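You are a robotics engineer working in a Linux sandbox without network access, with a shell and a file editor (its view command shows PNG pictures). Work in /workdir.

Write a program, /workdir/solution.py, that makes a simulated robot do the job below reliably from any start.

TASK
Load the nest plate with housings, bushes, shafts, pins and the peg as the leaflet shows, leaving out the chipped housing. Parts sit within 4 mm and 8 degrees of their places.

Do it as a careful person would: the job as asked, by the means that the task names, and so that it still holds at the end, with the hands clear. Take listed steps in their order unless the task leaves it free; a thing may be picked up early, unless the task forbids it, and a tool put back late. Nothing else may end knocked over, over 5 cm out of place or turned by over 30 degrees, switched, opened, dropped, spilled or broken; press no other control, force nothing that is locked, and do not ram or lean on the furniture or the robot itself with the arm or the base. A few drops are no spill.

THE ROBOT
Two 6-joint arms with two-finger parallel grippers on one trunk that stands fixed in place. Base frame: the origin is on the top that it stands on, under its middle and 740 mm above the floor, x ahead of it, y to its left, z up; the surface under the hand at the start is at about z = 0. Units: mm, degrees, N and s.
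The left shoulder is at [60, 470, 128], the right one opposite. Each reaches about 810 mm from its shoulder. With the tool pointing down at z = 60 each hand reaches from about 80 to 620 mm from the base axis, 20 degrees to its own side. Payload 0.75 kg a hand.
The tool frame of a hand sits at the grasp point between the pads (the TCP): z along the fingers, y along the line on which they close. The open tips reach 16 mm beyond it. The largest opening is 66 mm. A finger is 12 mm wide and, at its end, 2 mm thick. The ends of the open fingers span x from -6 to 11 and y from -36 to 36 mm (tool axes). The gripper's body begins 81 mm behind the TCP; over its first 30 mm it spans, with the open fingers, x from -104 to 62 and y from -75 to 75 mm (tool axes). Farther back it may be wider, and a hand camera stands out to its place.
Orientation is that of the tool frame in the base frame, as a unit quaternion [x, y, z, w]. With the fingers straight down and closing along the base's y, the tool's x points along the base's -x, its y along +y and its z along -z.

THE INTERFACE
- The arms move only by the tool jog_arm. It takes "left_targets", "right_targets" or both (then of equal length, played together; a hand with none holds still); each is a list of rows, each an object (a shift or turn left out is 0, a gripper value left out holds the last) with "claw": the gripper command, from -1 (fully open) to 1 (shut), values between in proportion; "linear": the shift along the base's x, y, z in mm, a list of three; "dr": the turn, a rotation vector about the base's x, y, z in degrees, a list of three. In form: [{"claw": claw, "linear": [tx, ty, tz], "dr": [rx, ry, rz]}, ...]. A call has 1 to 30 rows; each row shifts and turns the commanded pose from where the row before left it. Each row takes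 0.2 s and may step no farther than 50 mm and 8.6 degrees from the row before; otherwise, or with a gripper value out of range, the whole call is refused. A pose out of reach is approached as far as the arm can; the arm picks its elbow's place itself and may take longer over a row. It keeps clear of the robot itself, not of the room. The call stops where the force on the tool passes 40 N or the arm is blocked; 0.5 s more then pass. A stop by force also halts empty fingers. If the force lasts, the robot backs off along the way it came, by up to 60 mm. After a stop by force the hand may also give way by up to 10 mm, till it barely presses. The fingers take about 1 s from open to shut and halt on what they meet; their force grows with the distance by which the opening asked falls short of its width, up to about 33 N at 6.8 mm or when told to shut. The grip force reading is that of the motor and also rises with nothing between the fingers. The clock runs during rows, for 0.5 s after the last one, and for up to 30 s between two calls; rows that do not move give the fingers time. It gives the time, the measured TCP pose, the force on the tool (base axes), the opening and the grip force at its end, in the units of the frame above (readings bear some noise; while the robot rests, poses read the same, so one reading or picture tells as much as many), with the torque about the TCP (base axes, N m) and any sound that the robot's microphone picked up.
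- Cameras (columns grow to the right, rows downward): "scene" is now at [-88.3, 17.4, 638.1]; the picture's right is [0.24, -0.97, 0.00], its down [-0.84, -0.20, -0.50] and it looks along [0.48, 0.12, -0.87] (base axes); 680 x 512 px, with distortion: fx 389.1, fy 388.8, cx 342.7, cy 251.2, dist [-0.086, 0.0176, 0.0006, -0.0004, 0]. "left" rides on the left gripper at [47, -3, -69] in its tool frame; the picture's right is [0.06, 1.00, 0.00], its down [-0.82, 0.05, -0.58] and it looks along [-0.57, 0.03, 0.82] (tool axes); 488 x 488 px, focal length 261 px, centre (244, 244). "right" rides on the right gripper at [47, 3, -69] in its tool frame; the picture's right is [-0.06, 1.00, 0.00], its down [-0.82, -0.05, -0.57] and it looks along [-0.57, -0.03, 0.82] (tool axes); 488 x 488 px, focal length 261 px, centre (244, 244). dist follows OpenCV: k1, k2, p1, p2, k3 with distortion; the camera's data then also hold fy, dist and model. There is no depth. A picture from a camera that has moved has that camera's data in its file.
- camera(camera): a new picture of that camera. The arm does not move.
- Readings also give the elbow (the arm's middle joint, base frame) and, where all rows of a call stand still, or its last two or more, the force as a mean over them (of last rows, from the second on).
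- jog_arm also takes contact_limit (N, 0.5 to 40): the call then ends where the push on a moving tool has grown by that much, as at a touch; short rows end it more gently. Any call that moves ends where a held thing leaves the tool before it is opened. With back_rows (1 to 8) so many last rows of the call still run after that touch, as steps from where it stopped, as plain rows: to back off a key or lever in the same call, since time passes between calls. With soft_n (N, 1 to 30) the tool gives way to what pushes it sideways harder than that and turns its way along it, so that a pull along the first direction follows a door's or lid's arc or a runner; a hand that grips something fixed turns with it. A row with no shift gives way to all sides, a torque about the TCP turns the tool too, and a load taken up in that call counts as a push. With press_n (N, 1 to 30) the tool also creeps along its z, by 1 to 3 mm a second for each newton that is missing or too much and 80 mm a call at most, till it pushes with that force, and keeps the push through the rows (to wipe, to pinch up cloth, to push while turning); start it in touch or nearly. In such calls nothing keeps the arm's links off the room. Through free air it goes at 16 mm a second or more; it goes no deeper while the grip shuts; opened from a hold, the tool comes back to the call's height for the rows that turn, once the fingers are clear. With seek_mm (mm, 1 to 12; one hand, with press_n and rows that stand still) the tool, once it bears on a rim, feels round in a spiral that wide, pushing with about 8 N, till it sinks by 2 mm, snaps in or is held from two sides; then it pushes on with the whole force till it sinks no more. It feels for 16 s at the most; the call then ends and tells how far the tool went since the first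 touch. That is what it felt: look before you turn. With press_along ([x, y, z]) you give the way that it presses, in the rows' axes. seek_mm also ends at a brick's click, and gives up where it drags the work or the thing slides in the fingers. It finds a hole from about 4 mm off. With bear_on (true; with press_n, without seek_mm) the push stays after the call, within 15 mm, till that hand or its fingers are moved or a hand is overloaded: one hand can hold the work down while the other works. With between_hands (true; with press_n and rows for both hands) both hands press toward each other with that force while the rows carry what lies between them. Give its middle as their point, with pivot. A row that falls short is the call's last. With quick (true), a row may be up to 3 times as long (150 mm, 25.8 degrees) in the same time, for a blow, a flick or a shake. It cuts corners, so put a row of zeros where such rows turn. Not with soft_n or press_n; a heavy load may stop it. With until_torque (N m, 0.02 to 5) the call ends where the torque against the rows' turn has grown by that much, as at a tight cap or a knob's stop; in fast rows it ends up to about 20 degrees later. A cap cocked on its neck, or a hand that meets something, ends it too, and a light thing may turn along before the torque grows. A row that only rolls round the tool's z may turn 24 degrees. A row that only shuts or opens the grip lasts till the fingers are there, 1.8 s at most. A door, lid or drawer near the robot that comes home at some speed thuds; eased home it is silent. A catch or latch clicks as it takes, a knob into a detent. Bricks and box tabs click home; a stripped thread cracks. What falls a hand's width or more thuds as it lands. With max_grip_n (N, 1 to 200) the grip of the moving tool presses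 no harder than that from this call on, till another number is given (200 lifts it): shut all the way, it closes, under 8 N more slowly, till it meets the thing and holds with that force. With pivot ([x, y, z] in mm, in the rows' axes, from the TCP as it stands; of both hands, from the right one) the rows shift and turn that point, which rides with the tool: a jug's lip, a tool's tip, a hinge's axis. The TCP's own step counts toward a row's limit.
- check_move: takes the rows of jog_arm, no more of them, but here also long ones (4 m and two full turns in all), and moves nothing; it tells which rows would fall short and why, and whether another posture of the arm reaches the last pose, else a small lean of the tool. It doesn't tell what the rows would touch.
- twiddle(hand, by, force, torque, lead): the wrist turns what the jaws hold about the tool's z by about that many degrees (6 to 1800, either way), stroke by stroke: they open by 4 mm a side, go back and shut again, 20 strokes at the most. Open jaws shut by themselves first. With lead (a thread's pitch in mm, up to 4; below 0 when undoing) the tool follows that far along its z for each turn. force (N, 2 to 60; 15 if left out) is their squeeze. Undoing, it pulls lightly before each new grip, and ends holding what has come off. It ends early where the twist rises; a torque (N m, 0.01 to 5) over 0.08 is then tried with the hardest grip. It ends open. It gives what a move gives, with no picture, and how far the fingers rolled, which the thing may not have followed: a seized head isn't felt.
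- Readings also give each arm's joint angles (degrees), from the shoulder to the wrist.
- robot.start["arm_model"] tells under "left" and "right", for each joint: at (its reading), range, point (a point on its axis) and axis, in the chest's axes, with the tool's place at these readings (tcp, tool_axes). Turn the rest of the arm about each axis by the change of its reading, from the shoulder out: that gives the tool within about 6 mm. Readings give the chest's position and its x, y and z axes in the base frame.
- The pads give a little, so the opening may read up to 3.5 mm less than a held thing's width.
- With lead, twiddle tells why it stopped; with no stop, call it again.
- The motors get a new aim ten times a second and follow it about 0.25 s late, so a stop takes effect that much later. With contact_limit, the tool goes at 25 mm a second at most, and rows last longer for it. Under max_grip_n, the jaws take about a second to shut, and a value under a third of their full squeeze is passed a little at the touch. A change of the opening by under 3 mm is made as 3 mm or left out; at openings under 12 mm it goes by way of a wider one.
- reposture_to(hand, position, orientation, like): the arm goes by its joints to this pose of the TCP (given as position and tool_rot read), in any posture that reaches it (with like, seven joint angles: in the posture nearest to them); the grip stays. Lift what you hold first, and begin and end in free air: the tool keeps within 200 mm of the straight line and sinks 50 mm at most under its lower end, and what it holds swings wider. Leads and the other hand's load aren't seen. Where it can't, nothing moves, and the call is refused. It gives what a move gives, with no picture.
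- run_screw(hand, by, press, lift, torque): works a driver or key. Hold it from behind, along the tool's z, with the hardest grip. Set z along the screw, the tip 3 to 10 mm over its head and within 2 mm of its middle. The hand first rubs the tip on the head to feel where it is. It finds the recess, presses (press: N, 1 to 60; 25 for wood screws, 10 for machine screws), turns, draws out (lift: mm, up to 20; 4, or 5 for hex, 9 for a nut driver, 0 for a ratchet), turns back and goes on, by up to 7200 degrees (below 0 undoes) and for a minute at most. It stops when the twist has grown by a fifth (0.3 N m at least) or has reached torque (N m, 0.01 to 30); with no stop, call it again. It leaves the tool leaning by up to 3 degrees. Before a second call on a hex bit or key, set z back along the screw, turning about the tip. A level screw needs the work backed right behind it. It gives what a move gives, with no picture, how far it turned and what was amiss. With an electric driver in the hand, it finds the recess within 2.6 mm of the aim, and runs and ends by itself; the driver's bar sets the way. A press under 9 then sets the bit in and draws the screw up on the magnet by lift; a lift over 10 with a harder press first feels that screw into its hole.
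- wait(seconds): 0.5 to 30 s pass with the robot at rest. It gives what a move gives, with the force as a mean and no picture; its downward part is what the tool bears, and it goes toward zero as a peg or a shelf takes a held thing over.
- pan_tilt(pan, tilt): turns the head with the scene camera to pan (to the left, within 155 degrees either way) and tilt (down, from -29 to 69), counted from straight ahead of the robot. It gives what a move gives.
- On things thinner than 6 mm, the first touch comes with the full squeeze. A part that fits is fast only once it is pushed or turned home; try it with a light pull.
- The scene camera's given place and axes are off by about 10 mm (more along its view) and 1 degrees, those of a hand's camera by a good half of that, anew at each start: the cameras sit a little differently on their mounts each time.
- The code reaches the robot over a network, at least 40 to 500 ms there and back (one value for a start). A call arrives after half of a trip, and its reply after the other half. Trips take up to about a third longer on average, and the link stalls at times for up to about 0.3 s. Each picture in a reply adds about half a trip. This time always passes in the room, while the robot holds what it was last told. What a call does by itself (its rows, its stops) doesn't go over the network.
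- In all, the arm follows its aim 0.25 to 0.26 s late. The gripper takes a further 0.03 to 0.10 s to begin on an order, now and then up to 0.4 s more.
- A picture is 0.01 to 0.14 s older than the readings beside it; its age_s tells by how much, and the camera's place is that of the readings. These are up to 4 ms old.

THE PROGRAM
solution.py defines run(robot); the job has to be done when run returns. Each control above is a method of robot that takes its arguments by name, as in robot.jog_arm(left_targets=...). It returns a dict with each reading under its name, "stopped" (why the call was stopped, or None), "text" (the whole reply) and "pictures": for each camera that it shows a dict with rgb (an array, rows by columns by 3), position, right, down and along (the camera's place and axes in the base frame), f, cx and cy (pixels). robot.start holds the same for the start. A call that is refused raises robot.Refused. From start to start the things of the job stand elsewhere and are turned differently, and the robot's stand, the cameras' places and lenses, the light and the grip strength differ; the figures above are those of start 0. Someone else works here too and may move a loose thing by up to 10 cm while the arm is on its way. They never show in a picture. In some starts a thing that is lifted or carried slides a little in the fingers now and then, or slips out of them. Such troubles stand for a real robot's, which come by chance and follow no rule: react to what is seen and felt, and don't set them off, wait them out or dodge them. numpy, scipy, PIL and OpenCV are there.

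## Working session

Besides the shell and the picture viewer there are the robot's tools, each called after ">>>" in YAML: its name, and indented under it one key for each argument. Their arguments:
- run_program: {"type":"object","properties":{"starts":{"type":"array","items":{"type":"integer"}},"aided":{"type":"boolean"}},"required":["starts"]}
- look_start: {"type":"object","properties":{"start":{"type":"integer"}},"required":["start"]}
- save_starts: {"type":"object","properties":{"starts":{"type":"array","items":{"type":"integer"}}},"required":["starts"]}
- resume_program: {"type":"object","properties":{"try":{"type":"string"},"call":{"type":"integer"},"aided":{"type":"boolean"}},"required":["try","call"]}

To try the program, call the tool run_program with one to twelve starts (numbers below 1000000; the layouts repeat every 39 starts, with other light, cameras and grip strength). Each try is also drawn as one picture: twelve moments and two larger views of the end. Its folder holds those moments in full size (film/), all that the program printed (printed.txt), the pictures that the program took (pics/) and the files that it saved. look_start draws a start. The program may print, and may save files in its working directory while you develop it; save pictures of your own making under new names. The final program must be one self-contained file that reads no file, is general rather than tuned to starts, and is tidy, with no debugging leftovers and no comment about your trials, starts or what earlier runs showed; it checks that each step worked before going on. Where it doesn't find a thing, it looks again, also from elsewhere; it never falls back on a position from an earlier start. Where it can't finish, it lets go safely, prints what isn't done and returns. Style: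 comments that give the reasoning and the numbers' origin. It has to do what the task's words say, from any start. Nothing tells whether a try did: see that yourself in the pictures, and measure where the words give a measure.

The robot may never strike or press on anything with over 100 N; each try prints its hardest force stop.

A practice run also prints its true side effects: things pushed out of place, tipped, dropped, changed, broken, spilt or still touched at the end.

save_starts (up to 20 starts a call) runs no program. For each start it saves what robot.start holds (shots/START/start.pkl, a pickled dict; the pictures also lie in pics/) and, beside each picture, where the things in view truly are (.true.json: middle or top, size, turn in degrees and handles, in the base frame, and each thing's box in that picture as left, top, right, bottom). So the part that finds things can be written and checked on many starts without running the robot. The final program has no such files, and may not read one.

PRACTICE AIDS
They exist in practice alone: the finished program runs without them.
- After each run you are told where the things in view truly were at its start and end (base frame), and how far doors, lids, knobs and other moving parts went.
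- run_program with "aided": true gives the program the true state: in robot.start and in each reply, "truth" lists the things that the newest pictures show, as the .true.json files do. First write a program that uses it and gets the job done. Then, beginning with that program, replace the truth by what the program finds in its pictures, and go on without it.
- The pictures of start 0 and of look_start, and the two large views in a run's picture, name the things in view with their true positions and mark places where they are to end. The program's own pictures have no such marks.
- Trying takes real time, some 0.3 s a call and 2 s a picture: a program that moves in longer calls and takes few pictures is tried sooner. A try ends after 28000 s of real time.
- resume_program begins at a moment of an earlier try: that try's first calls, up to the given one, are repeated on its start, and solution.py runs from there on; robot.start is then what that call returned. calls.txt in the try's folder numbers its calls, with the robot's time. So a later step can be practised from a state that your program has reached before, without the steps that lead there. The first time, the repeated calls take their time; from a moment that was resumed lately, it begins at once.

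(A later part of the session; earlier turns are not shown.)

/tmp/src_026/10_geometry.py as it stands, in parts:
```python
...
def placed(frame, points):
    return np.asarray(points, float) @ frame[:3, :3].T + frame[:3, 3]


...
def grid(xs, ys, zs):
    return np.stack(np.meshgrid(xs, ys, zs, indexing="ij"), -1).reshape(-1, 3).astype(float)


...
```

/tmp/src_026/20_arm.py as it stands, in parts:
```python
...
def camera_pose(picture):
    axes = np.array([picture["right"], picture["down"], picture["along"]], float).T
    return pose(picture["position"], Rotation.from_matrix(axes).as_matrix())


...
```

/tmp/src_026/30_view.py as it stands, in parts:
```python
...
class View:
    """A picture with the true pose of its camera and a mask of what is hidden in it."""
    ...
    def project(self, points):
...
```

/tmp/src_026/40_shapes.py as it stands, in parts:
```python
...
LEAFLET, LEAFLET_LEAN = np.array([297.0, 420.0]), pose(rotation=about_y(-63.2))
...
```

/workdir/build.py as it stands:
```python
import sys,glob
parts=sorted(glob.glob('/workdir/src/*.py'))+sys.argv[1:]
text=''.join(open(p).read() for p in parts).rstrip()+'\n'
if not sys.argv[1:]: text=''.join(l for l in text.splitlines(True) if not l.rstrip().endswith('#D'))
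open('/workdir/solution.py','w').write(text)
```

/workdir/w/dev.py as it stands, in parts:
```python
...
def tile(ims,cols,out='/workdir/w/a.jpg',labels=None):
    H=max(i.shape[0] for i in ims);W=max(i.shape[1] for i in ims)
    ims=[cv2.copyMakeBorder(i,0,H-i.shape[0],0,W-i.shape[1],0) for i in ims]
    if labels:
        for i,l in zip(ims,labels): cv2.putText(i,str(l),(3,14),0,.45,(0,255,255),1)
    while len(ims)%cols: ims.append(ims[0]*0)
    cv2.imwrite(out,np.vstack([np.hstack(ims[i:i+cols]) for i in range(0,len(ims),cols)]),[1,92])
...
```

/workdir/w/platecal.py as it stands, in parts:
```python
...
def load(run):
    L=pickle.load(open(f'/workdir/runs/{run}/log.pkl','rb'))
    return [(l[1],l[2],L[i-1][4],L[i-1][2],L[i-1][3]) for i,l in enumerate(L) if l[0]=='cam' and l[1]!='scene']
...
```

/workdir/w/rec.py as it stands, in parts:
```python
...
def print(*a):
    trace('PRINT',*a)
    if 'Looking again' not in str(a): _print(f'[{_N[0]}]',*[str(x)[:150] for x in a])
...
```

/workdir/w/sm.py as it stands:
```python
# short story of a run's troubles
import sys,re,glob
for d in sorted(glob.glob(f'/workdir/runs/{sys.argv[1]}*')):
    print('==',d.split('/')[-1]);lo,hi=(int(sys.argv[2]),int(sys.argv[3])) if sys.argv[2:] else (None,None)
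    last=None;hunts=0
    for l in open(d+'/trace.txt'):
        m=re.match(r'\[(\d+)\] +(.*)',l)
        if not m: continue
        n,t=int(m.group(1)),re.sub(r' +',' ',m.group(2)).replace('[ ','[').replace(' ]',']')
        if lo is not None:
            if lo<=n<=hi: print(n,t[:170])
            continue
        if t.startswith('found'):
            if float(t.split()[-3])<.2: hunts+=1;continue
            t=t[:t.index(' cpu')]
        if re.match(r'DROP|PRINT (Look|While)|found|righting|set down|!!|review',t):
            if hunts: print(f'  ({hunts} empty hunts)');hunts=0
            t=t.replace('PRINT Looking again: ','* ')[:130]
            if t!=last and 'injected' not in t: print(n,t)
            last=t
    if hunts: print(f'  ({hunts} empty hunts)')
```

```bash
cd /workdir && cat > /tmp/l.py <<'E'
exec(open('/workdir/w/recs.py').read())
import os
done={};
for d in sorted(glob.glob('/workdir/runs/026*')+glob.glob('/workdir/runs/019*')+glob.glob('/workdir/runs/020*')+glob.glob('/workdir/runs/018*')):
    L=int(d.split('start')[-1])%39
    if L in done or not os.path.exists(d+'/states.pkl'): continue
    start,log=pickle.load(open(d+'/rec.pkl','rb'))[:2];S=pickle.load(open(d+'/states.pkl','rb'));s=S[min(S)]
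    p=next(r['pictures']['scene'] for n,k,r in log if n=='camera' and k['camera']=='scene');p=dict(p,rgb=cv2.imdecode(p['rgb'],1))
    v=View(p,camera_pose(p)@s['head_error'])
    up,ac=np.arange(297,0,-2.),np.arange(210,-210,-2.)
    px=v.project(placed(s['leaflet']@LEAFLET_LEAN,grid(up,ac,[0]))).reshape(len(up),len(ac),2).astype(np.float32)
    im=cv2.remap(p['rgb'],px[...,0],px[...,1],cv2.INTER_CUBIC)[...,::-1].astype(float)
    im=im/np.percentile(im.reshape(-1,3),85,axis=0)*220
    done[L]=np.clip(im,0,255).astype(np.uint8)
print(sorted(set(range(39))-set(done)))
ks=sorted(done);ims=[cv2.resize(done[k][88:,60:],(225,92),interpolation=cv2.INTER_CUBIC) for k in ks]
tile(ims,7,labels=[str(k) for k in ks])
E
OMP_NUM_THREADS=1 python3 /tmp/l.py
```

```text
[25, 26, 28]
```

View /workdir/w/a.jpg

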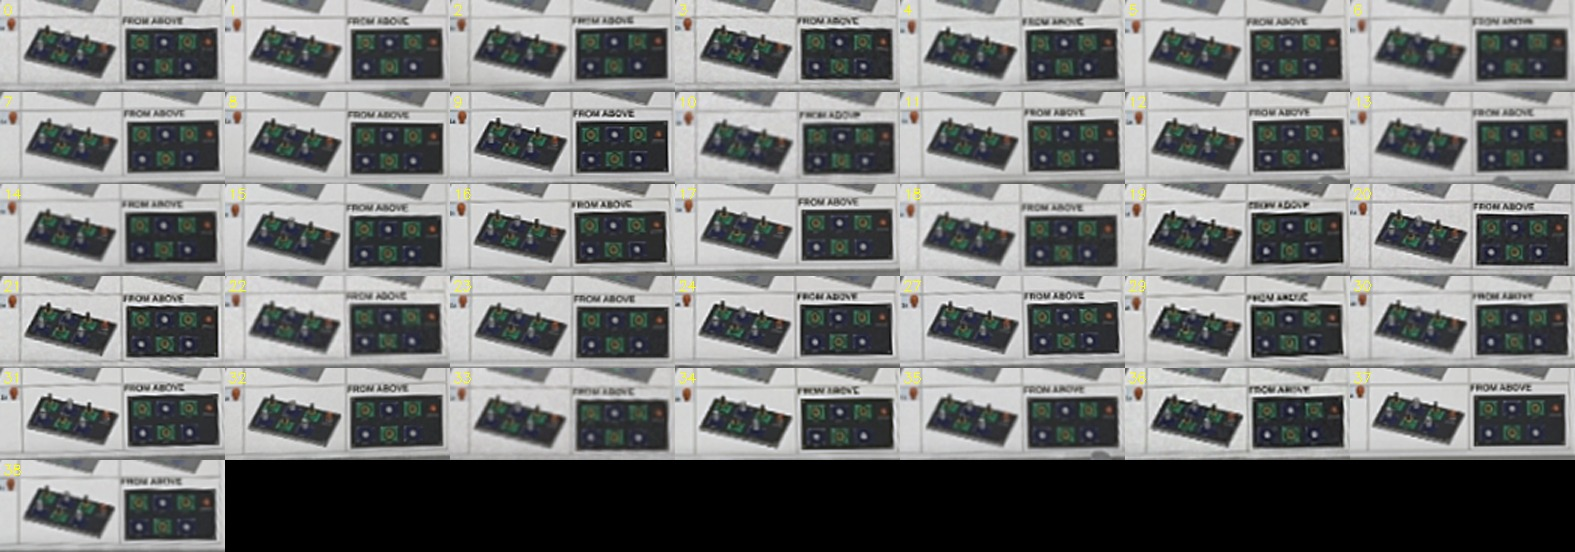

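```bash
cd /workdir && python3 build.py w/rec.py && cp -r src /tmp/src_027 && (OMP_NUM_THREADS=1 timeout 560 python3 w/t23.py 026 019_start[36] > /tmp/a19 2>&1 & OMP_NUM_THREADS=1 timeout 560 python3 w/t23.py 020 019_start[4789] > /tmp/a20 2>&1; wait); cat /tmp/a19 /tmp/a20 | grep -v '\[\]'
```

```text
026_start211 16 least room 35.7 ['green housing 13 [462.0, 33.0]']
019_start66 27 least room 33.6 ['green housing 14 [469.0, 75.0]']
020_start112 34 least room 19.9 ['green housing 12 [183.0, 152.0]']
020_start118 1 least room 35.3 ['green housing 13 [215.0, 159.0]']
020_start77 38 least room 30.7 ['blue housing 15 [203.0, 444.0]']
020_start80 2 least room 5.5 ['green housing 13 [498.0, 501.0]', 'blue housing 14 [212.0, 474.0]']
020_start83 5 least room 31.4 ['green housing 14 [323.0, 175.0]']
020_start86 8 least room 17.0 ['NO MOVE pin [[537.0, -71.0], [551.0, -85.0]]']
020_start88 10 least room 20.4 ['blue housing 14 [560.0, 422.0]']
019_start79 1 least room 15.1 ['green housing 13 [215.0, 159.0]', 'pin 16 [660.0, -196.0]']
```

>>> run_program:
  starts: [259,260,262,248,268,245,235,236,243,267,272,242]
  aided: false

```text
start 259: the program ran to its end; ended at 864 s after 459 calls; force stops 0; side effects: none; picture: runs/027_start259/film.png
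truly, at the start (base frame, mm): printed housing middle [320.0, 146.0, 10.0], turned 15.0 degrees; printed housing middle [81.0, 257.0, 12.0], turned -65.0 degrees; flanged bush middle [126.0, -144.0, 11.0], turned 135.0 degrees; steel shaft middle [197.0, -316.0, 38.0], turned -74.0 degrees; thick pin middle [553.0, -343.0, 29.0], turned 81.0 degrees; printed housing middle [356.0, 257.0, 10.0], turned -120.0 degrees; printed housing middle [382.0, 363.0, 12.0], turned -123.0 degrees; flanged bush middle [470.0, -168.0, 11.0], turned -77.0 degrees; steel shaft middle [212.0, -370.0, 38.0], turned -74.0 degrees; thick pin middle [356.0, -514.0, 29.0], turned 86.0 degrees; printed housing middle [515.0, 306.0, 10.0], turned -97.0 degrees; printed housing middle [89.0, 100.0, 12.0], turned 142.0 degrees; flanged bush middle [395.0, -254.0, 11.0], turned -128.0 degrees; steel shaft middle [227.0, -424.0, 38.0], turned -74.0 degrees; thick pin middle [496.0, -243.0, 29.0], turned 145.0 degrees; ready peg middle [417.0, -331.0, 17.0], turned 19.0 degrees
truly, at the end (base frame, mm): printed housing middle [281.0, -24.0, 24.0], turned 90.0 degrees; printed housing middle [367.0, -24.0, 26.0], turned -91.0 degrees; flanged bush middle [281.0, -25.0, 31.0], turned 121.0 degrees; steel shaft middle [369.0, 62.0, 47.0], turned 16.0 degrees; thick pin middle [283.0, 61.0, 43.0], turned 127.0 degrees; printed housing middle [368.0, 61.0, 24.0], turned -90.0 degrees; printed housing middle [283.0, 62.0, 26.0], turned -90.0 degrees; flanged bush middle [369.0, 61.0, 31.0], turned -45.0 degrees; steel shaft middle [280.0, -25.0, 47.0], turned -44.0 degrees; thick pin middle [282.0, -107.0, 43.0], turned 162.0 degrees; printed housing middle [368.0, -109.0, 24.0], turned -90.0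 degrees; printed housing middle [282.0, -107.0, 26.0], turned 91.0 degrees; flanged bush middle [367.0, -110.0, 31.0], turned -143.0 degrees; steel shaft middle [368.0, -110.0, 47.0], turned -44.0 degrees; thick pin middle [368.0, -24.0, 43.0], turned 176.0 degrees; ready peg middle [368.0, -182.0, 35.0], turned 20.0 degrees
[459] The plate is loaded.

start 260: the program ran to its end; ended at 912 s after 454 calls; force stops 0; side effects: none; picture: runs/027_start260/film.png
truly, at the start (base frame, mm): printed housing middle [484.0, 296.0, 10.0], turned 33.0 degrees; printed housing middle [191.0, 389.0, 12.0], turned 124.0 degrees; flanged bush middle [135.0, 74.0, 11.0], turned 160.0 degrees; steel shaft middle [171.0, -169.0, 38.0], turned -101.0 degrees; thick pin middle [90.0, -312.0, 29.0], turned 88.0 degrees; printed housing middle [128.0, 276.0, 10.0], turned 146.0 degrees; printed housing middle [296.0, 406.0, 12.0], turned -137.0 degrees; flanged bush middle [321.0, -327.0, 11.0], turned -108.0 degrees; steel shaft middle [161.0, -224.0, 38.0], turned -101.0 degrees; thick pin middle [198.0, -368.0, 29.0], turned -12.0 degrees; printed housing middle [231.0, 287.0, 10.0], turned -160.0 degrees; printed housing middle [343.0, 594.0, 12.0], turned 176.0 degrees; flanged bush middle [405.0, -361.0, 11.0], turned -178.0 degrees; steel shaft middle [151.0, -279.0, 38.0], turned -101.0 degrees; thick pin middle [408.0, -129.0, 29.0], turned 91.0 degrees; ready peg middle [382.0, -9.0, 17.0], turned -11.0 degrees
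truly, at the end (base frame, mm): printed housing middle [317.0, -9.0, 24.0], turned -90.0 degrees; printed housing middle [232.0, -7.0, 26.0], turned -90.0 degrees; flanged bush middle [319.0, 162.0, 31.0], turned -175.0 degrees; steel shaft middle [319.0, 162.0, 47.0], turned -76.0 degrees; thick pin middle [232.0, -7.0, 43.0], turned 105.0 degrees; printed housing middle [233.0, 76.0, 24.0], turned 90.0 degrees; printed housing middle [318.0, 76.0, 26.0], turned -90.0 degrees; flanged bush middle [233.0, 75.0, 31.0], turned -60.0 degrees; steel shaft middle [317.0, -9.0, 47.0], turned -101.0 degrees; thick pin middle [231.0, 161.0, 43.0], turned -102.0 degrees; printed housing middle [319.0, 161.0, 24.0], turned -90.0 degrees; printed housing middle [231.0, 161.0, 26.0], turned 90.0 degrees; flanged bush middle [317.0, -9.0, 31.0], turned -135.0 degrees; steel shaft middle [233.0, 76.0, 47.0], turned -85.0 degrees; thick pin middle [318.0, 76.0, 43.0], turned 91.0 degrees; ready peg middle [318.0, -82.0, 35.0], turned 49.0 degrees
[454] The plate is loaded.

start 262: the program ran to its end; ended at 792 s after 459 calls; force stops 0; side effects: none; picture: runs/027_start262/film.png
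truly, at the start (base frame, mm): printed housing middle [560.0, 317.0, 10.0], turned 101.0 degrees; printed housing middle [118.0, 257.0, 12.0], turned -173.0 degrees; flanged bush middle [459.0, -122.0, 11.0], turned -59.0 degrees; steel shaft middle [270.0, -319.0, 38.0], turned -90.0 degrees; thick pin middle [140.0, -171.0, 29.0], turned -34.0 degrees; printed housing middle [464.0, 71.0, 10.0], turned -77.0 degrees; printed housing middle [267.0, 407.0, 12.0], turned 176.0 degrees; flanged bush middle [399.0, -401.0, 11.0], turned -60.0 degrees; steel shaft middle [270.0, -375.0, 38.0], turned -90.0 degrees; thick pin middle [449.0, -175.0, 29.0], turned 6.0 degrees; printed housing middle [342.0, 310.0, 10.0], turned 91.0 degrees; printed housing middle [421.0, 438.0, 12.0], turned 117.0 degrees; flanged bush middle [200.0, -258.0, 11.0], turned -68.0 degrees; steel shaft middle [270.0, -431.0, 38.0], turned -90.0 degrees; thick pin middle [131.0, -317.0, 29.0], turned 52.0 degrees; ready peg middle [593.0, -307.0, 17.0], turned 111.0 degrees
truly, at the end (base frame, mm): printed housing middle [283.0, -22.0, 24.0], turned 90.0 degrees; printed housing middle [283.0, 61.0, 26.0], turned -90.0 degrees; flanged bush middle [369.0, 61.0, 31.0], turned -88.0 degrees; steel shaft middle [369.0, 61.0, 47.0], turned -63.0 degrees; thick pin middle [283.0, 60.0, 43.0], turned -50.0 degrees; printed housing middle [369.0, -109.0, 24.0], turned -90.0 degrees; printed housing middle [369.0, -24.0, 26.0], turned 90.0 degrees; flanged bush middle [283.0, -22.0, 31.0], turned 15.0 degrees; steel shaft middle [283.0, -22.0, 47.0], turned -76.0 degrees; thick pin middle [369.0, -24.0, 43.0], turned 36.0 degrees; printed housing middle [369.0, 61.0, 24.0], turned 91.0 degrees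; printed housing middle [283.0, -107.0, 26.0], turned 90.0 degrees; flanged bush middle [369.0, -109.0, 31.0], turned -55.0 degrees; steel shaft middle [369.0, -109.0, 47.0], turned -60.0 degrees; thick pin middle [284.0, -106.0, 43.0], turned 37.0 degrees; ready peg middle [368.0, -182.0, 35.0], turned 65.0 degrees
[459] The plate is loaded.

start 248: the program ran to its end; ended at 946 s after 488 calls; force stops 0; side effects: none; picture: runs/027_start248/film.png
truly, at the start (base frame, mm): printed housing middle [67.0, 229.0, 10.0], turned 55.0 degrees; printed housing middle [163.0, 151.0, 12.0], turned -20.0 degrees; flanged bush middle [106.0, -10.0, 11.0], turned -78.0 degrees; steel shaft middle [270.0, -219.0, 38.0], turned -90.0 degrees; thick pin middle [202.0, -248.0, 29.0], turned -10.0 degrees; printed housing middle [482.0, 400.0, 10.0], turned -79.0 degrees; printed housing middle [317.0, 319.0, 12.0], turned 64.0 degrees; flanged bush middle [362.0, -442.0, 11.0], turned -38.0 degrees; steel shaft middle [270.0, -275.0, 38.0], turned -90.0 degrees; thick pin middle [285.0, -446.0, 29.0], turned 100.0 degrees; printed housing middle [599.0, 541.0, 10.0], turned -16.0 degrees; printed housing middle [201.0, 394.0, 12.0], turned -173.0 degrees; flanged bush middle [512.0, -423.0, 11.0], turned -83.0 degrees; steel shaft middle [270.0, -331.0, 38.0], turned -90.0 degrees; thick pin middle [455.0, -8.0, 29.0], turned -15.0 degrees; ready peg middle [666.0, -292.0, 17.0], turned 64.0 degrees
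truly, at the end (base frame, mm): printed housing middle [283.0, 77.0, 24.0], turned 90.0 degrees; printed housing middle [282.0, 163.0, 26.0], turned -90.0 degrees; flanged bush middle [368.0, 160.0, 31.0], turned -122.0 degrees; steel shaft middle [367.0, -8.0, 47.0], turned -89.0 degrees; thick pin middle [369.0, 78.0, 43.0], turned 5.0 degrees; printed housing middle [368.0, 161.0, 24.0], turned -90.0 degrees; printed housing middle [368.0, 78.0, 26.0], turned 89.0 degrees; flanged bush middle [367.0, -8.0, 31.0], turned 20.0 degrees; steel shaft middle [368.0, 160.0, 47.0], turned -30.0 degrees; thick pin middle [283.0, -7.0, 43.0], turned 160.0 degrees; printed housing middle [367.0, -8.0, 24.0], turned -90.0 degrees; printed housing middle [283.0, -7.0, 26.0], turned 90.0 degrees; flanged bush middle [284.0, 77.0, 31.0], turned -8.0 degrees; steel shaft middle [284.0, 77.0, 47.0], turned -60.0 degrees; thick pin middle [283.0, 163.0, 43.0], turned -44.0 degrees; ready peg middle [368.0, -82.0, 35.0], turned 95.0 degrees
[488] The plate is loaded.

start 268: the program ran to its end; ended at 947 s after 493 calls; force stops 0; side effects: none; picture: runs/027_start268/film.png
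truly, at the start (base frame, mm): printed housing middle [324.0, 513.0, 10.0], turned 106.0 degrees; printed housing middle [353.0, 172.0, 12.0], turned 84.0 degrees; flanged bush middle [422.0, -277.0, 11.0], turned 177.0 degrees; steel shaft middle [293.0, -281.0, 38.0], turned -91.0 degrees; thick pin middle [180.0, -173.0, 29.0], turned -12.0 degrees; printed housing middle [181.0, 151.0, 10.0], turned -24.0 degrees; printed housing middle [511.0, -90.0, 12.0], turned 9.0 degrees; flanged bush middle [527.0, -220.0, 11.0], turned 29.0 degrees; steel shaft middle [291.0, -337.0, 38.0], turned -91.0 degrees; thick pin middle [205.0, -433.0, 29.0], turned 118.0 degrees; printed housing middle [591.0, 372.0, 10.0], turned -84.0 degrees; printed housing middle [202.0, 266.0, 12.0], turned -155.0 degrees; flanged bush middle [92.0, -331.0, 11.0], turned 93.0 degrees; steel shaft middle [290.0, -393.0, 38.0], turned -91.0 degrees; thick pin middle [205.0, -325.0, 29.0], turned 151.0 degrees; ready peg middle [423.0, -461.0, 17.0], turned 133.0 degrees
truly, at the end (base frame, mm): printed housing middle [369.0, 62.0, 24.0], turned 90.0 degrees; printed housing middle [368.0, -23.0, 26.0], turned 90.0 degrees; flanged bush middle [369.0, -108.0, 31.0], turned -168.0 degrees; steel shaft middle [369.0, -108.0, 47.0], turned -91.0 degrees; thick pin middle [284.0, 62.0, 43.0], turned -8.0 degrees; printed housing middle [368.0, -108.0, 24.0], turned -90.0 degrees; printed housing middle [283.0, -108.0, 26.0], turned 90.0 degrees; flanged bush middle [281.0, -23.0, 31.0], turned 74.0 degrees; steel shaft middle [282.0, -22.0, 47.0], turned -76.0 degrees; thick pin middle [283.0, -108.0, 43.0], turned 162.0 degrees; printed housing middle [281.0, -23.0, 24.0], turned -89.0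 degrees; printed housing middle [283.0, 62.0, 26.0], turned -90.0 degrees; flanged bush middle [369.0, 62.0, 31.0], turned -44.0 degrees; steel shaft middle [370.0, 62.0, 47.0], turned -45.0 degrees; thick pin middle [369.0, -22.0, 43.0], turned 166.0 degrees; ready peg middle [368.0, -182.0, 35.0], turned 148.0 degrees
[493] The plate is loaded.

start 245: the program ran to its end; ended at 825 s after 445 calls; force stops 0; side effects: none; picture: runs/027_start245/film.png
truly, at the start (base frame, mm): printed housing middle [631.0, 194.0, 10.0], turned 28.0 degrees; printed housing middle [154.0, 233.0, 12.0], turned 109.0 degrees; flanged bush middle [236.0, -471.0, 11.0], turned 143.0 degrees; steel shaft middle [309.0, -403.0, 38.0], turned -88.0 degrees; thick pin middle [361.0, -333.0, 29.0], turned -74.0 degrees; printed housing middle [187.0, -65.0, 10.0], turned 70.0 degrees; printed housing middle [465.0, 181.0, 12.0], turned 40.0 degrees; flanged bush middle [465.0, -54.0, 11.0], turned 153.0 degrees; steel shaft middle [311.0, -459.0, 38.0], turned -88.0 degrees; thick pin middle [233.0, -349.0, 29.0], turned 15.0 degrees; printed housing middle [265.0, 128.0, 10.0], turned -88.0 degrees; printed housing middle [349.0, 89.0, 12.0], turned 85.0 degrees; flanged bush middle [593.0, -423.0, 11.0], turned -66.0 degrees; steel shaft middle [314.0, -515.0, 38.0], turned -88.0 degrees; thick pin middle [489.0, -523.0, 29.0], turned 23.0 degrees; ready peg middle [172.0, -599.0, 17.0], turned 107.0 degrees
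truly, at the end (base frame, mm): printed housing middle [369.0, -38.0, 24.0], turned 90.0 degrees; printed housing middle [282.0, -38.0, 26.0], turned 90.0 degrees; flanged bush middle [281.0, -123.0, 31.0], turned -128.0 degrees; steel shaft middle [370.0, -38.0, 47.0], turned -42.0 degrees; thick pin middle [281.0, -207.0, 43.0], turned -121.0 degrees; printed housing middle [368.0, -207.0, 24.0], turned 90.0 degrees; printed housing middle [369.0, -123.0, 26.0], turned 90.0 degrees; flanged bush middle [370.0, -37.0, 31.0], turned 151.0 degrees; steel shaft middle [281.0, -123.0, 47.0], turned -28.0 degrees; thick pin middle [283.0, -38.0, 43.0], turned 45.0 degrees; printed housing middle [281.0, -123.0, 24.0], turned -90.0 degrees; printed housing middle [282.0, -208.0, 26.0], turned 90.0 degrees; flanged bush middle [368.0, -207.0, 31.0], turned -22.0 degrees; steel shaft middle [368.0, -207.0, 47.0], turned -43.0 degrees; thick pin middle [369.0, -123.0, 43.0], turned 68.0 degrees; ready peg middle [368.0, -281.0, 35.0], turned 153.0 degrees
[445] The plate is loaded.

start 235: the program ran to its end; ended at 1197 s after 541 calls; force stops 0; side effects: none; picture: runs/027_start235/film.png
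truly, at the start (base frame, mm): printed housing middle [215.0, 155.0, 10.0], turned 143.0 degrees; printed housing middle [115.0, 281.0, 12.0], turned 36.0 degrees; flanged bush middle [639.0, -284.0, 11.0], turned -65.0 degrees; steel shaft middle [259.0, -273.0, 38.0], turned -97.0 degrees; thick pin middle [608.0, -425.0, 29.0], turned -121.0 degrees; printed housing middle [235.0, 465.0, 10.0], turned 11.0 degrees; printed housing middle [326.0, 334.0, 12.0], turned -112.0 degrees; flanged bush middle [514.0, -98.0, 11.0], turned -152.0 degrees; steel shaft middle [252.0, -329.0, 38.0], turned -97.0 degrees; thick pin middle [660.0, -196.0, 29.0], turned 168.0 degrees; printed housing middle [297.0, 204.0, 10.0], turned -97.0 degrees; printed housing middle [427.0, 444.0, 12.0], turned 129.0 degrees; flanged bush middle [366.0, -502.0, 11.0], turned 9.0 degrees; steel shaft middle [245.0, -384.0, 38.0], turned -97.0 degrees; thick pin middle [531.0, -291.0, 29.0], turned -113.0 degrees; ready peg middle [452.0, -272.0, 17.0], turned 162.0 degrees
truly, at the end (base frame, mm): printed housing middle [369.0, -108.0, 24.0], turned 90.0 degrees; printed housing middle [283.0, 61.0, 26.0], turned 90.0 degrees; flanged bush middle [369.0, 64.0, 31.0], turned -38.0 degrees; steel shaft middle [283.0, -23.0, 47.0], turned -81.0 degrees; thick pin middle [369.0, -21.0, 43.0], turned -62.0 degrees; printed housing middle [283.0, -23.0, 24.0], turned 90.0 degrees; printed housing middle [369.0, -22.0, 26.0], turned -90.0 degrees; flanged bush middle [283.0, -23.0, 31.0], turned -119.0 degrees; steel shaft middle [370.0, 64.0, 47.0], turned -64.0 degrees; thick pin middle [283.0, 60.0, 43.0], turned -56.0 degrees; printed housing middle [369.0, 63.0, 24.0], turned -90.0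 degrees; printed housing middle [281.0, -107.0, 26.0], turned 90.0 degrees; flanged bush middle [369.0, -108.0, 31.0], turned 56.0 degrees; steel shaft middle [369.0, -109.0, 47.0], turned -96.0 degrees; thick pin middle [281.0, -106.0, 43.0], turned -83.0 degrees; ready peg middle [368.0, -182.0, 35.0], turned -176.0 degrees
[541] The plate is loaded.

start 236: the program ran to its end; ended at 1142 s after 630 calls; force stops 0; side effects: none; picture: runs/027_start236/film.png
truly, at the start (base frame, mm): printed housing middle [381.0, 569.0, 10.0], turned 88.0 degrees; printed housing middle [208.0, 476.0, 12.0], turned -28.0 degrees; flanged bush middle [390.0, 183.0, 11.0], turned 82.0 degrees; steel shaft middle [268.0, -84.0, 38.0], turned -99.0 degrees; thick pin middle [319.0, 0.0, 29.0], turned -10.0 degrees; printed housing middle [297.0, 448.0, 12.0], turned 86.0 degrees; flanged bush middle [516.0, -69.0, 11.0], turned 110.0 degrees; steel shaft middle [259.0, -140.0, 38.0], turned -99.0 degrees; thick pin middle [107.0, -163.0, 29.0], turned 25.0 degrees; printed housing middle [491.0, 502.0, 10.0], turned 166.0 degrees; printed housing middle [450.0, 699.0, 12.0], turned 20.0 degrees; flanged bush middle [445.0, -17.0, 11.0], turned 109.0 degrees; steel shaft middle [250.0, -195.0, 38.0], turned -99.0 degrees; thick pin middle [379.0, -103.0, 29.0], turned -135.0 degrees; ready peg middle [182.0, -19.0, 17.0], turned -153.0 degrees; leaflet middle [541.0, 237.0, 133.0], turned -91.0 degrees
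truly, at the end (base frame, mm): printed housing middle [319.0, 143.0, 24.0], turned 90.0 degrees; printed housing middle [319.0, 227.0, 26.0], turned -90.0 degrees; flanged bush middle [318.0, 310.0, 31.0], turned -133.0 degrees; steel shaft middle [232.0, 226.0, 47.0], turned -85.0 degrees; thick pin middle [319.0, 226.0, 43.0], turned 4.0 degrees; printed housing middle [231.0, 226.0, 24.0], turned 90.0 degrees; printed housing middle [231.0, 312.0, 26.0], turned 90.0 degrees; flanged bush middle [319.0, 144.0, 31.0], turned 132.0 degrees; steel shaft middle [318.0, 310.0, 47.0], turned -65.0 degrees; thick pin middle [232.0, 312.0, 43.0], turned 69.0 degrees; printed housing middle [318.0, 311.0, 24.0], turned 90.0 degrees; printed housing middle [233.0, 143.0, 26.0], turned -90.0 degrees; flanged bush middle [231.0, 226.0, 31.0], turned 96.0 degrees; steel shaft middle [319.0, 144.0, 47.0], turned -99.0 degrees; thick pin middle [233.0, 144.0, 43.0], turned -108.0 degrees; ready peg middle [318.0, 68.0, 35.0], turned -108.0 degrees
[630] The plate is loaded.

start 243: the program ran to its end; ended at 1017 s after 512 calls; force stops 0; side effects: none; picture: runs/027_start243/film.png
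truly, at the start (base frame, mm): printed housing middle [210.0, 387.0, 10.0], turned -125.0 degrees; printed housing middle [228.0, 532.0, 12.0], turned 70.0 degrees; flanged bush middle [194.0, -357.0, 11.0], turned -45.0 degrees; steel shaft middle [212.0, -159.0, 38.0], turned -88.0 degrees; thick pin middle [79.0, -141.0, 29.0], turned -96.0 degrees; printed housing middle [356.0, 503.0, 10.0], turned -92.0 degrees; printed housing middle [369.0, 615.0, 12.0], turned -15.0 degrees; flanged bush middle [131.0, 40.0, 11.0], turned 144.0 degrees; steel shaft middle [214.0, -215.0, 38.0], turned -88.0 degrees; thick pin middle [404.0, -128.0, 29.0], turned -107.0 degrees; printed housing middle [460.0, 487.0, 10.0], turned 163.0 degrees; printed housing middle [410.0, 60.0, 12.0], turned -27.0 degrees; flanged bush middle [138.0, -78.0, 11.0], turned -34.0 degrees; steel shaft middle [216.0, -271.0, 38.0], turned -88.0 degrees; thick pin middle [360.0, -388.0, 29.0], turned 124.0 degrees; ready peg middle [340.0, -141.0, 17.0], turned -18.0 degrees
truly, at the end (base frame, mm): printed housing middle [318.0, 211.0, 24.0], turned 90.0 degrees; printed housing middle [318.0, 127.0, 26.0], turned 91.0 degrees; flanged bush middle [316.0, 42.0, 31.0], turned -166.0 degrees; steel shaft middle [232.0, 128.0, 47.0], turned -74.0 degrees; thick pin middle [233.0, 212.0, 43.0], turned -25.0 degrees; printed housing middle [317.0, 43.0, 24.0], turned -90.0 degrees; printed housing middle [232.0, 212.0, 26.0], turned -91.0 degrees; flanged bush middle [317.0, 211.0, 31.0], turned 129.0 degrees; steel shaft middle [317.0, 43.0, 47.0], turned -87.0 degrees; thick pin middle [318.0, 127.0, 43.0], turned -76.0 degrees; printed housing middle [232.0, 128.0, 24.0], turned 90.0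 degrees; printed housing middle [231.0, 42.0, 26.0], turned -90.0 degrees; flanged bush middle [232.0, 128.0, 31.0], turned 14.0 degrees; steel shaft middle [318.0, 211.0, 47.0], turned 132.0 degrees; thick pin middle [230.0, 42.0, 43.0], turned 155.0 degrees; ready peg middle [318.0, -32.0, 35.0], turned 1.0 degrees
[512] The plate is loaded.

start 267: the program ran to its end; ended at 918 s after 479 calls; force stops 0; side effects: none; picture: runs/027_start267/film.png
truly, at the start (base frame, mm): printed housing middle [146.0, 312.0, 10.0], turned -104.0 degrees; printed housing middle [141.0, 168.0, 12.0], turned -107.0 degrees; flanged bush middle [459.0, 94.0, 11.0], turned 92.0 degrees; steel shaft middle [189.0, -129.0, 38.0], turned -64.0 degrees; thick pin middle [475.0, 170.0, 29.0], turned 116.0 degrees; printed housing middle [279.0, 401.0, 10.0], turned 44.0 degrees; printed housing middle [607.0, 514.0, 12.0], turned -42.0 degrees; flanged bush middle [590.0, -166.0, 11.0], turned -1.0 degrees; steel shaft middle [213.0, -180.0, 38.0], turned -64.0 degrees; thick pin middle [607.0, -223.0, 29.0], turned 179.0 degrees; printed housing middle [501.0, 474.0, 10.0], turned -11.0 degrees; printed housing middle [351.0, 539.0, 12.0], turned 18.0 degrees; flanged bush middle [392.0, -88.0, 11.0], turned -165.0 degrees; steel shaft middle [238.0, -230.0, 38.0], turned -64.0 degrees; thick pin middle [421.0, -157.0, 29.0], turned 23.0 degrees; ready peg middle [468.0, -98.0, 17.0], turned -32.0 degrees
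truly, at the end (base frame, mm): printed housing middle [367.0, 91.0, 24.0], turned -90.0 degrees; printed housing middle [367.0, 178.0, 26.0], turned -90.0 degrees; flanged bush middle [282.0, 178.0, 31.0], turned 45.0 degrees; steel shaft middle [369.0, 261.0, 47.0], turned -19.0 degrees; thick pin middle [281.0, 263.0, 43.0], turned 101.0 degrees; printed housing middle [369.0, 261.0, 24.0], turned 90.0 degrees; printed housing middle [281.0, 262.0, 26.0], turned -90.0 degrees; flanged bush middle [367.0, 90.0, 31.0], turned 53.0 degrees; steel shaft middle [283.0, 178.0, 47.0], turned -20.0 degrees; thick pin middle [283.0, 90.0, 43.0], turned -137.0 degrees; printed housing middle [282.0, 178.0, 24.0], turned -90.0 degrees; printed housing middle [283.0, 91.0, 26.0], turned -90.0 degrees; flanged bush middle [369.0, 261.0, 31.0], turned -134.0 degrees; steel shaft middle [367.0, 90.0, 47.0], turned -65.0 degrees; thick pin middle [367.0, 178.0, 43.0], turned 82.0 degrees; ready peg middle [368.0, 18.0, 35.0], turned -17.0 degrees
[479] The plate is loaded.

start 272: the program ran to its end; ended at 824 s after 447 calls; force stops 0; side effects: none; picture: runs/027_start272/film.png
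truly, at the start (base frame, mm): printed housing middle [35.0, 292.0, 10.0], turned 71.0 degrees; printed housing middle [345.0, 371.0, 12.0], turned -42.0 degrees; flanged bush middle [450.0, -137.0, 11.0], turned 53.0 degrees; steel shaft middle [243.0, -250.0, 38.0], turned -89.0 degrees; thick pin middle [27.0, -296.0, 29.0], turned 87.0 degrees; printed housing middle [463.0, 133.0, 10.0], turned 112.0 degrees; printed housing middle [419.0, 464.0, 12.0], turned -170.0 degrees; flanged bush middle [254.0, -448.0, 11.0], turned 109.0 degrees; steel shaft middle [244.0, -306.0, 38.0], turned -89.0 degrees; thick pin middle [143.0, 12.0, 29.0], turned 54.0 degrees; printed housing middle [452.0, 372.0, 10.0], turned -126.0 degrees; printed housing middle [203.0, 445.0, 12.0], turned -114.0 degrees; flanged bush middle [130.0, -122.0, 11.0], turned -106.0 degrees; steel shaft middle [244.0, -362.0, 38.0], turned -89.0 degrees; thick pin middle [148.0, -212.0, 29.0], turned 12.0 degrees; ready peg middle [547.0, -331.0, 17.0], turned -32.0 degrees
truly, at the end (base frame, mm): printed housing middle [233.0, 26.0, 24.0], turned 90.0 degrees; printed housing middle [318.0, 28.0, 26.0], turned -90.0 degrees; flanged bush middle [233.0, 26.0, 31.0], turned 53.0 degrees; steel shaft middle [319.0, -57.0, 47.0], turned -75.0 degrees; thick pin middle [233.0, -57.0, 43.0], turned 57.0 degrees; printed housing middle [318.0, -58.0, 24.0], turned 90.0 degrees; printed housing middle [232.0, 111.0, 26.0], turned 90.0 degrees; flanged bush middle [319.0, -57.0, 31.0], turned 154.0 degrees; steel shaft middle [317.0, 112.0, 47.0], turned -74.0 degrees; thick pin middle [233.0, 111.0, 43.0], turned 70.0 degrees; printed housing middle [317.0, 111.0, 24.0], turned -90.0 degrees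; printed housing middle [232.0, -57.0, 26.0], turned 90.0 degrees; flanged bush middle [317.0, 112.0, 31.0], turned -75.0 degrees; steel shaft middle [233.0, 26.0, 47.0], turned -59.0 degrees; thick pin middle [318.0, 28.0, 43.0], turned 14.0 degrees; ready peg middle [318.0, -132.0, 35.0], turned 13.0 degrees
[447] The plate is loaded.

start 242: the program ran to its end; ended at 1052 s after 583 calls; force stops 0; side effects: none; picture: runs/027_start242/film.png
truly, at the start (base frame, mm): printed housing middle [96.0, 97.0, 10.0], turned -179.0 degrees; printed housing middle [142.0, 613.0, 12.0], turned 97.0 degrees; flanged bush middle [105.0, -41.0, 11.0], turned 45.0 degrees; steel shaft middle [198.0, -149.0, 38.0], turned -89.0 degrees; thick pin middle [536.0, -74.0, 29.0], turned -101.0 degrees; printed housing middle [285.0, 505.0, 10.0], turned 26.0 degrees; printed housing middle [566.0, 526.0, 12.0], turned -31.0 degrees; flanged bush middle [174.0, -42.0, 11.0], turned 109.0 degrees; steel shaft middle [200.0, -205.0, 38.0], turned -89.0 degrees; thick pin middle [362.0, -225.0, 29.0], turned 18.0 degrees; printed housing middle [194.0, 384.0, 10.0], turned 133.0 degrees; printed housing middle [59.0, 245.0, 12.0], turned -142.0 degrees; flanged bush middle [316.0, -359.0, 11.0], turned -163.0 degrees; steel shaft middle [201.0, -261.0, 38.0], turned -89.0 degrees; thick pin middle [441.0, -252.0, 29.0], turned 101.0 degrees; ready peg middle [446.0, 117.0, 17.0], turned 126.0 degrees
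truly, at the end (base frame, mm): printed housing middle [317.0, 93.0, 24.0], turned -90.0 degrees; printed housing middle [233.0, 92.0, 26.0], turned 90.0 degrees; flanged bush middle [230.0, 179.0, 31.0], turned 46.0 degrees; steel shaft middle [230.0, 179.0, 47.0], turned -72.0 degrees; thick pin middle [233.0, 263.0, 43.0], turned -25.0 degrees; printed housing middle [231.0, 178.0, 24.0], turned -90.0 degrees; printed housing middle [318.0, 178.0, 26.0], turned -90.0 degrees; flanged bush middle [317.0, 262.0, 31.0], turned 146.0 degrees; steel shaft middle [316.0, 262.0, 47.0], turned -35.0 degrees; thick pin middle [318.0, 178.0, 43.0], turned 124.0 degrees; printed housing middle [317.0, 262.0, 24.0], turned 90.0 degrees; printed housing middle [233.0, 263.0, 26.0], turned -89.0 degrees; flanged bush middle [317.0, 93.0, 31.0], turned -104.0 degrees; steel shaft middle [318.0, 93.0, 47.0], turned -88.0 degrees; thick pin middle [234.0, 93.0, 43.0], turned 148.0 degrees; ready peg middle [318.0, 18.0, 35.0], turned 112.0 degrees
[583] The plate is loaded.
```

```bash
cd /workdir && python3 w/sm.py 027 | grep -vE 'review 3|chipped housing stays|set down .* 0\.[6-9][0-9]$|set down .* 1\.00$' | cut -c1-120; grep -l rolled runs/027*/trace.txt
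```

```text
== 027_start235
38 * a green housing has gone from under the hand.
45 found [243.6 267.3 12.2] lean 5.34 0.88
51 found [245.2 267. 10.] lean 0.00 0.91
51 review 0
449 * a peg may be standing on its head.
455 found [456.6 -266.2 17.] lean 179.81 0.99
455 righting peg 2.82 right [450.8 26.3 14.4 -54.4 -39.8] [461.9 25.6 19.3 -100.6 50.]
472 set down [0. 0. -10.1] 90.63 0.00
478 found [476. -267.3 11.4] lean 91.88 0.99
478 righting peg 2.64 right [460. 24. 14.2 -98.5 -41.9] [428.7 26.8 33.4 123.2 50.]
496 set down [-0. 0. 0.3] 0.23 0.00
503 found [438.2 -274.7 17.] lean 0.00 1.00
== 027_start236
111 * a green housing has gone from under the hand.
118 found [577.5 494.7 10.] lean 0.00 0.96
124 found [576.6 494.8 10.] lean 0.00 0.98
218 !! jog_arm None ["left hand out of reach, approached as far as the arm can: row 2 (row 2: the arm would meet the rob
220 !! jog_arm None ["left hand out of reach, approached as far as the arm can: row 5 (row 5: the arm would meet the rob
221 !! jog_arm None ["left hand out of reach, approached as far as the arm can: row 2 (row 2: the arm would meet the rob
221 * the hand does not get down to a blue housing.
230 found [211.3 472.8 11.5] lean 0.00 0.81
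352 !! jog_arm stopped in row 7 (left hand): the held thing left the tool; the commanded pose is now the measured one []
352 * stopped in row 7 (left hand): the held thing left the tool.
360 found [21.3 116.1 15.1] lean 72.07 0.72
366 found [21.6 115.2 15.1] lean 70.98 0.94
372 righting bush 0.01 left [362.2 -95. 26.6 52.9 19.] [368.6 -87.4 25. -2.6 0.]
389 set down [-2.2 0.1 -15.6] 90.20 0.26
395 found [81.2 119.4 15.1] lean 71.12 0.91
395 righting bush 2.52 left [365.7 -86.6 27.6 -1.1 -21.1] [385.4 -85.7 28.7 -139.3 50.]
404 !! jog_arm stopped in row 5 (left hand): the held thing left the tool; the commanded pose is now the measured one []
404 * stopped in row 5 (left hand): the held thing left the tool.
413 found [78.3 133.2 11.] lean 0.00 0.94
595 * a peg may be standing on its head.
601 found [184.8 -22.9 17.] lean 0.00 1.00
== 027_start242
87 * a green housing has gone from under the hand.
94 found [244.8 405.4 10.] lean 0.00 0.88
101 found [244.1 405.4 10.] lean 0.00 0.88
507 !! jog_arm stopped in row 6 (left hand): the held thing left the tool; the commanded pose is now the measured one []
507 * stopped in row 6 (left hand): the held thing left the tool.
515 found [130.3 -17.8 28.5] lean 0.00 0.81
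== 027_start243
168 * a bush may be standing on its head.
174 found [124.3 41.1 11.] lean 0.00 0.91
281 !! jog_arm stopped in row 12 (right hand): the held thing left the tool; the commanded pose is now the measured one 
281 * stopped in row 12 (right hand): the held thing left the tool.
  (1 empty hunts)
311 * a shaft is not where it was.
318 found [259.5 -138.6 26.] lean 90.94 0.70
318 righting shaft 0.01 left [616.2 -70.9 36.9 -22.7 49.1] [333.5 -82.3 59.4 -7.7 -40.]
336 set down [0. -0.2 1.] 0.26 0.07
342 found [104.2 147. 33.] lean 0.00 1.00
== 027_start245
== 027_start248
62 * a green housing has gone from under the hand.
69 found [446. 477.8 10.] lean 0.00 0.86
75 found [446.5 477.6 10.] lean 0.00 0.91
232 * a bush may be standing on its head.
238 found [107.1 -8. 11.] lean 0.00 0.98
== 027_start259
410 * a peg may be standing on its head.
416 found [419.8 -325.6 17.] lean 0.00 1.00
== 027_start260
103 * a blue housing has gone from under the hand.
110 found [345.5 668.1 11.5] lean 0.00 0.94
116 found [344.7 667.6 11.5] lean 0.00 0.94
== 027_start262
173 * a bush may be standing on its head.
179 found [395.1 -402.7 11.] lean 0.00 0.86
203 * a bush may be standing on its head.
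209 found [455.9 -124.3 11.] lean 0.00 0.91
211 * a bush may be standing on its head.
217 found [196.6 -260. 11.] lean 0.00 0.89
== 027_start267
== 027_start268
249 * a bush has gone from under the hand.
256 found [81.6 -19.7 11.] lean 0.00 0.87
262 found [81.8 -20. 11.] lean 0.00 0.97
445 * a peg may be standing on its head.
451 found [426.1 -459.2 17.] lean 0.00 1.00
== 027_start272
154 !! jog_arm None ["left hand out of reach, approached as far as the arm can: row 4 (row 4: the arm would meet the rob
204 * a bush may be standing on its head.
210 found [447.6 -137.5 11.] lean 0.00 0.90
runs/027_start260/trace.txt
```

```bash
cd /workdir && grep -A1 -B2 rolled runs/027_start260/trace.txt | cut -c1-120 | head -20; python3 w/sm.py 027_start243 268 319 | grep -v seen | cut -c1-120; python3 w/sm.py 027_start236 212 244 | grep -E 'plan|housing l' | cut -c1-120;  python3 w/sm.py 027_start272 148 160 | cut -c1-100
```

```text
[330]   plunge [ 2.3 -3.9  7.3]
[331]   wiggled [ 0.2 -2.3  5.8]
[334]   rolled 0.48 1.00
[334]   held [ 4.   0.2  1.7 -0.  -5.4  0.5] 1.00 52
== 027_start243
271 host [-0. -0.1 -0.] 1.00 40
271 shaft right [211.6 -272.9] -> B2
273 plan 5.95 [247.5 52.5 54.8 -7.5 30.] [617.9 74.5 63.8 0.2 30.]
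275 close look [-0.2 -0. 0.3] 0.89
276 descend 1 [1.2 -0.6 -0.2]
277 grasp miss [-0.4 0.1 0.7]
278 width 15.00
281 !! jog_arm stopped in row 12 (right hand): the held thing left the tool; the commanded pose is now the measured one 
281 PRINT Looking again: stopped in row 12 (right hand): the held thing left the tool.
290 hunt shaft [238.6 57.3 0.] 3
290 found [316.2 -6.9 45.2] lean 75.78 0.17 cpu 11.05
296 review 3
305 leaflet [502. 145.] 1.75 0.77
309 shaft right [252.2 -159.] -> B2
311 PRINT Looking again: a shaft is not where it was.
318 hunt shaft [252.2 -159. 0.] 3
318 found [259.5 -138.6 26.] lean 90.94 0.70 cpu 8.67
318 righting shaft 0.01 left [616.2 -70.9 36.9 -22.7 49.1] [333.5 -82.3 59.4 -7.7 -40.]
215 blue housing left [212. 470.5] -> A2
217 plan 14.41 [151.4 0.5 26.6 -133.3 15.] [361.4 -43.1 40.8 27.8 15.]
236 blue housing left [211.6 474.1] -> [290. 435.]
238 plan 1.81 [157.7 0.5 24.4 -13. -15.] [238.8 -8.4 24.4 8.4 -15.]
== 027_start272
150 seat [-0.6 0.3 -0.4] 0.93 44
150 seen blue housing A2 [0.7 0.5 -0. 0. 0.1 0.1] 0.92 [1.]
150 blue housing left [201.9 442.8] -> B3
153 plan 16.87 [141.3 -11. 27.6 136.4 30.] [556.2 -72.2 41.8 42.5 30.]
154 !! jog_arm None ["left hand out of reach, approached as far as the arm can: row 4 (row 4: the ar
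155 close look [-0. -0.2 0.2] 0.99
156 descend 1 [-1.1 -0.8 -1.7]
157 grasp miss [0.4 1.3 0.2]
158 width 35.70
```

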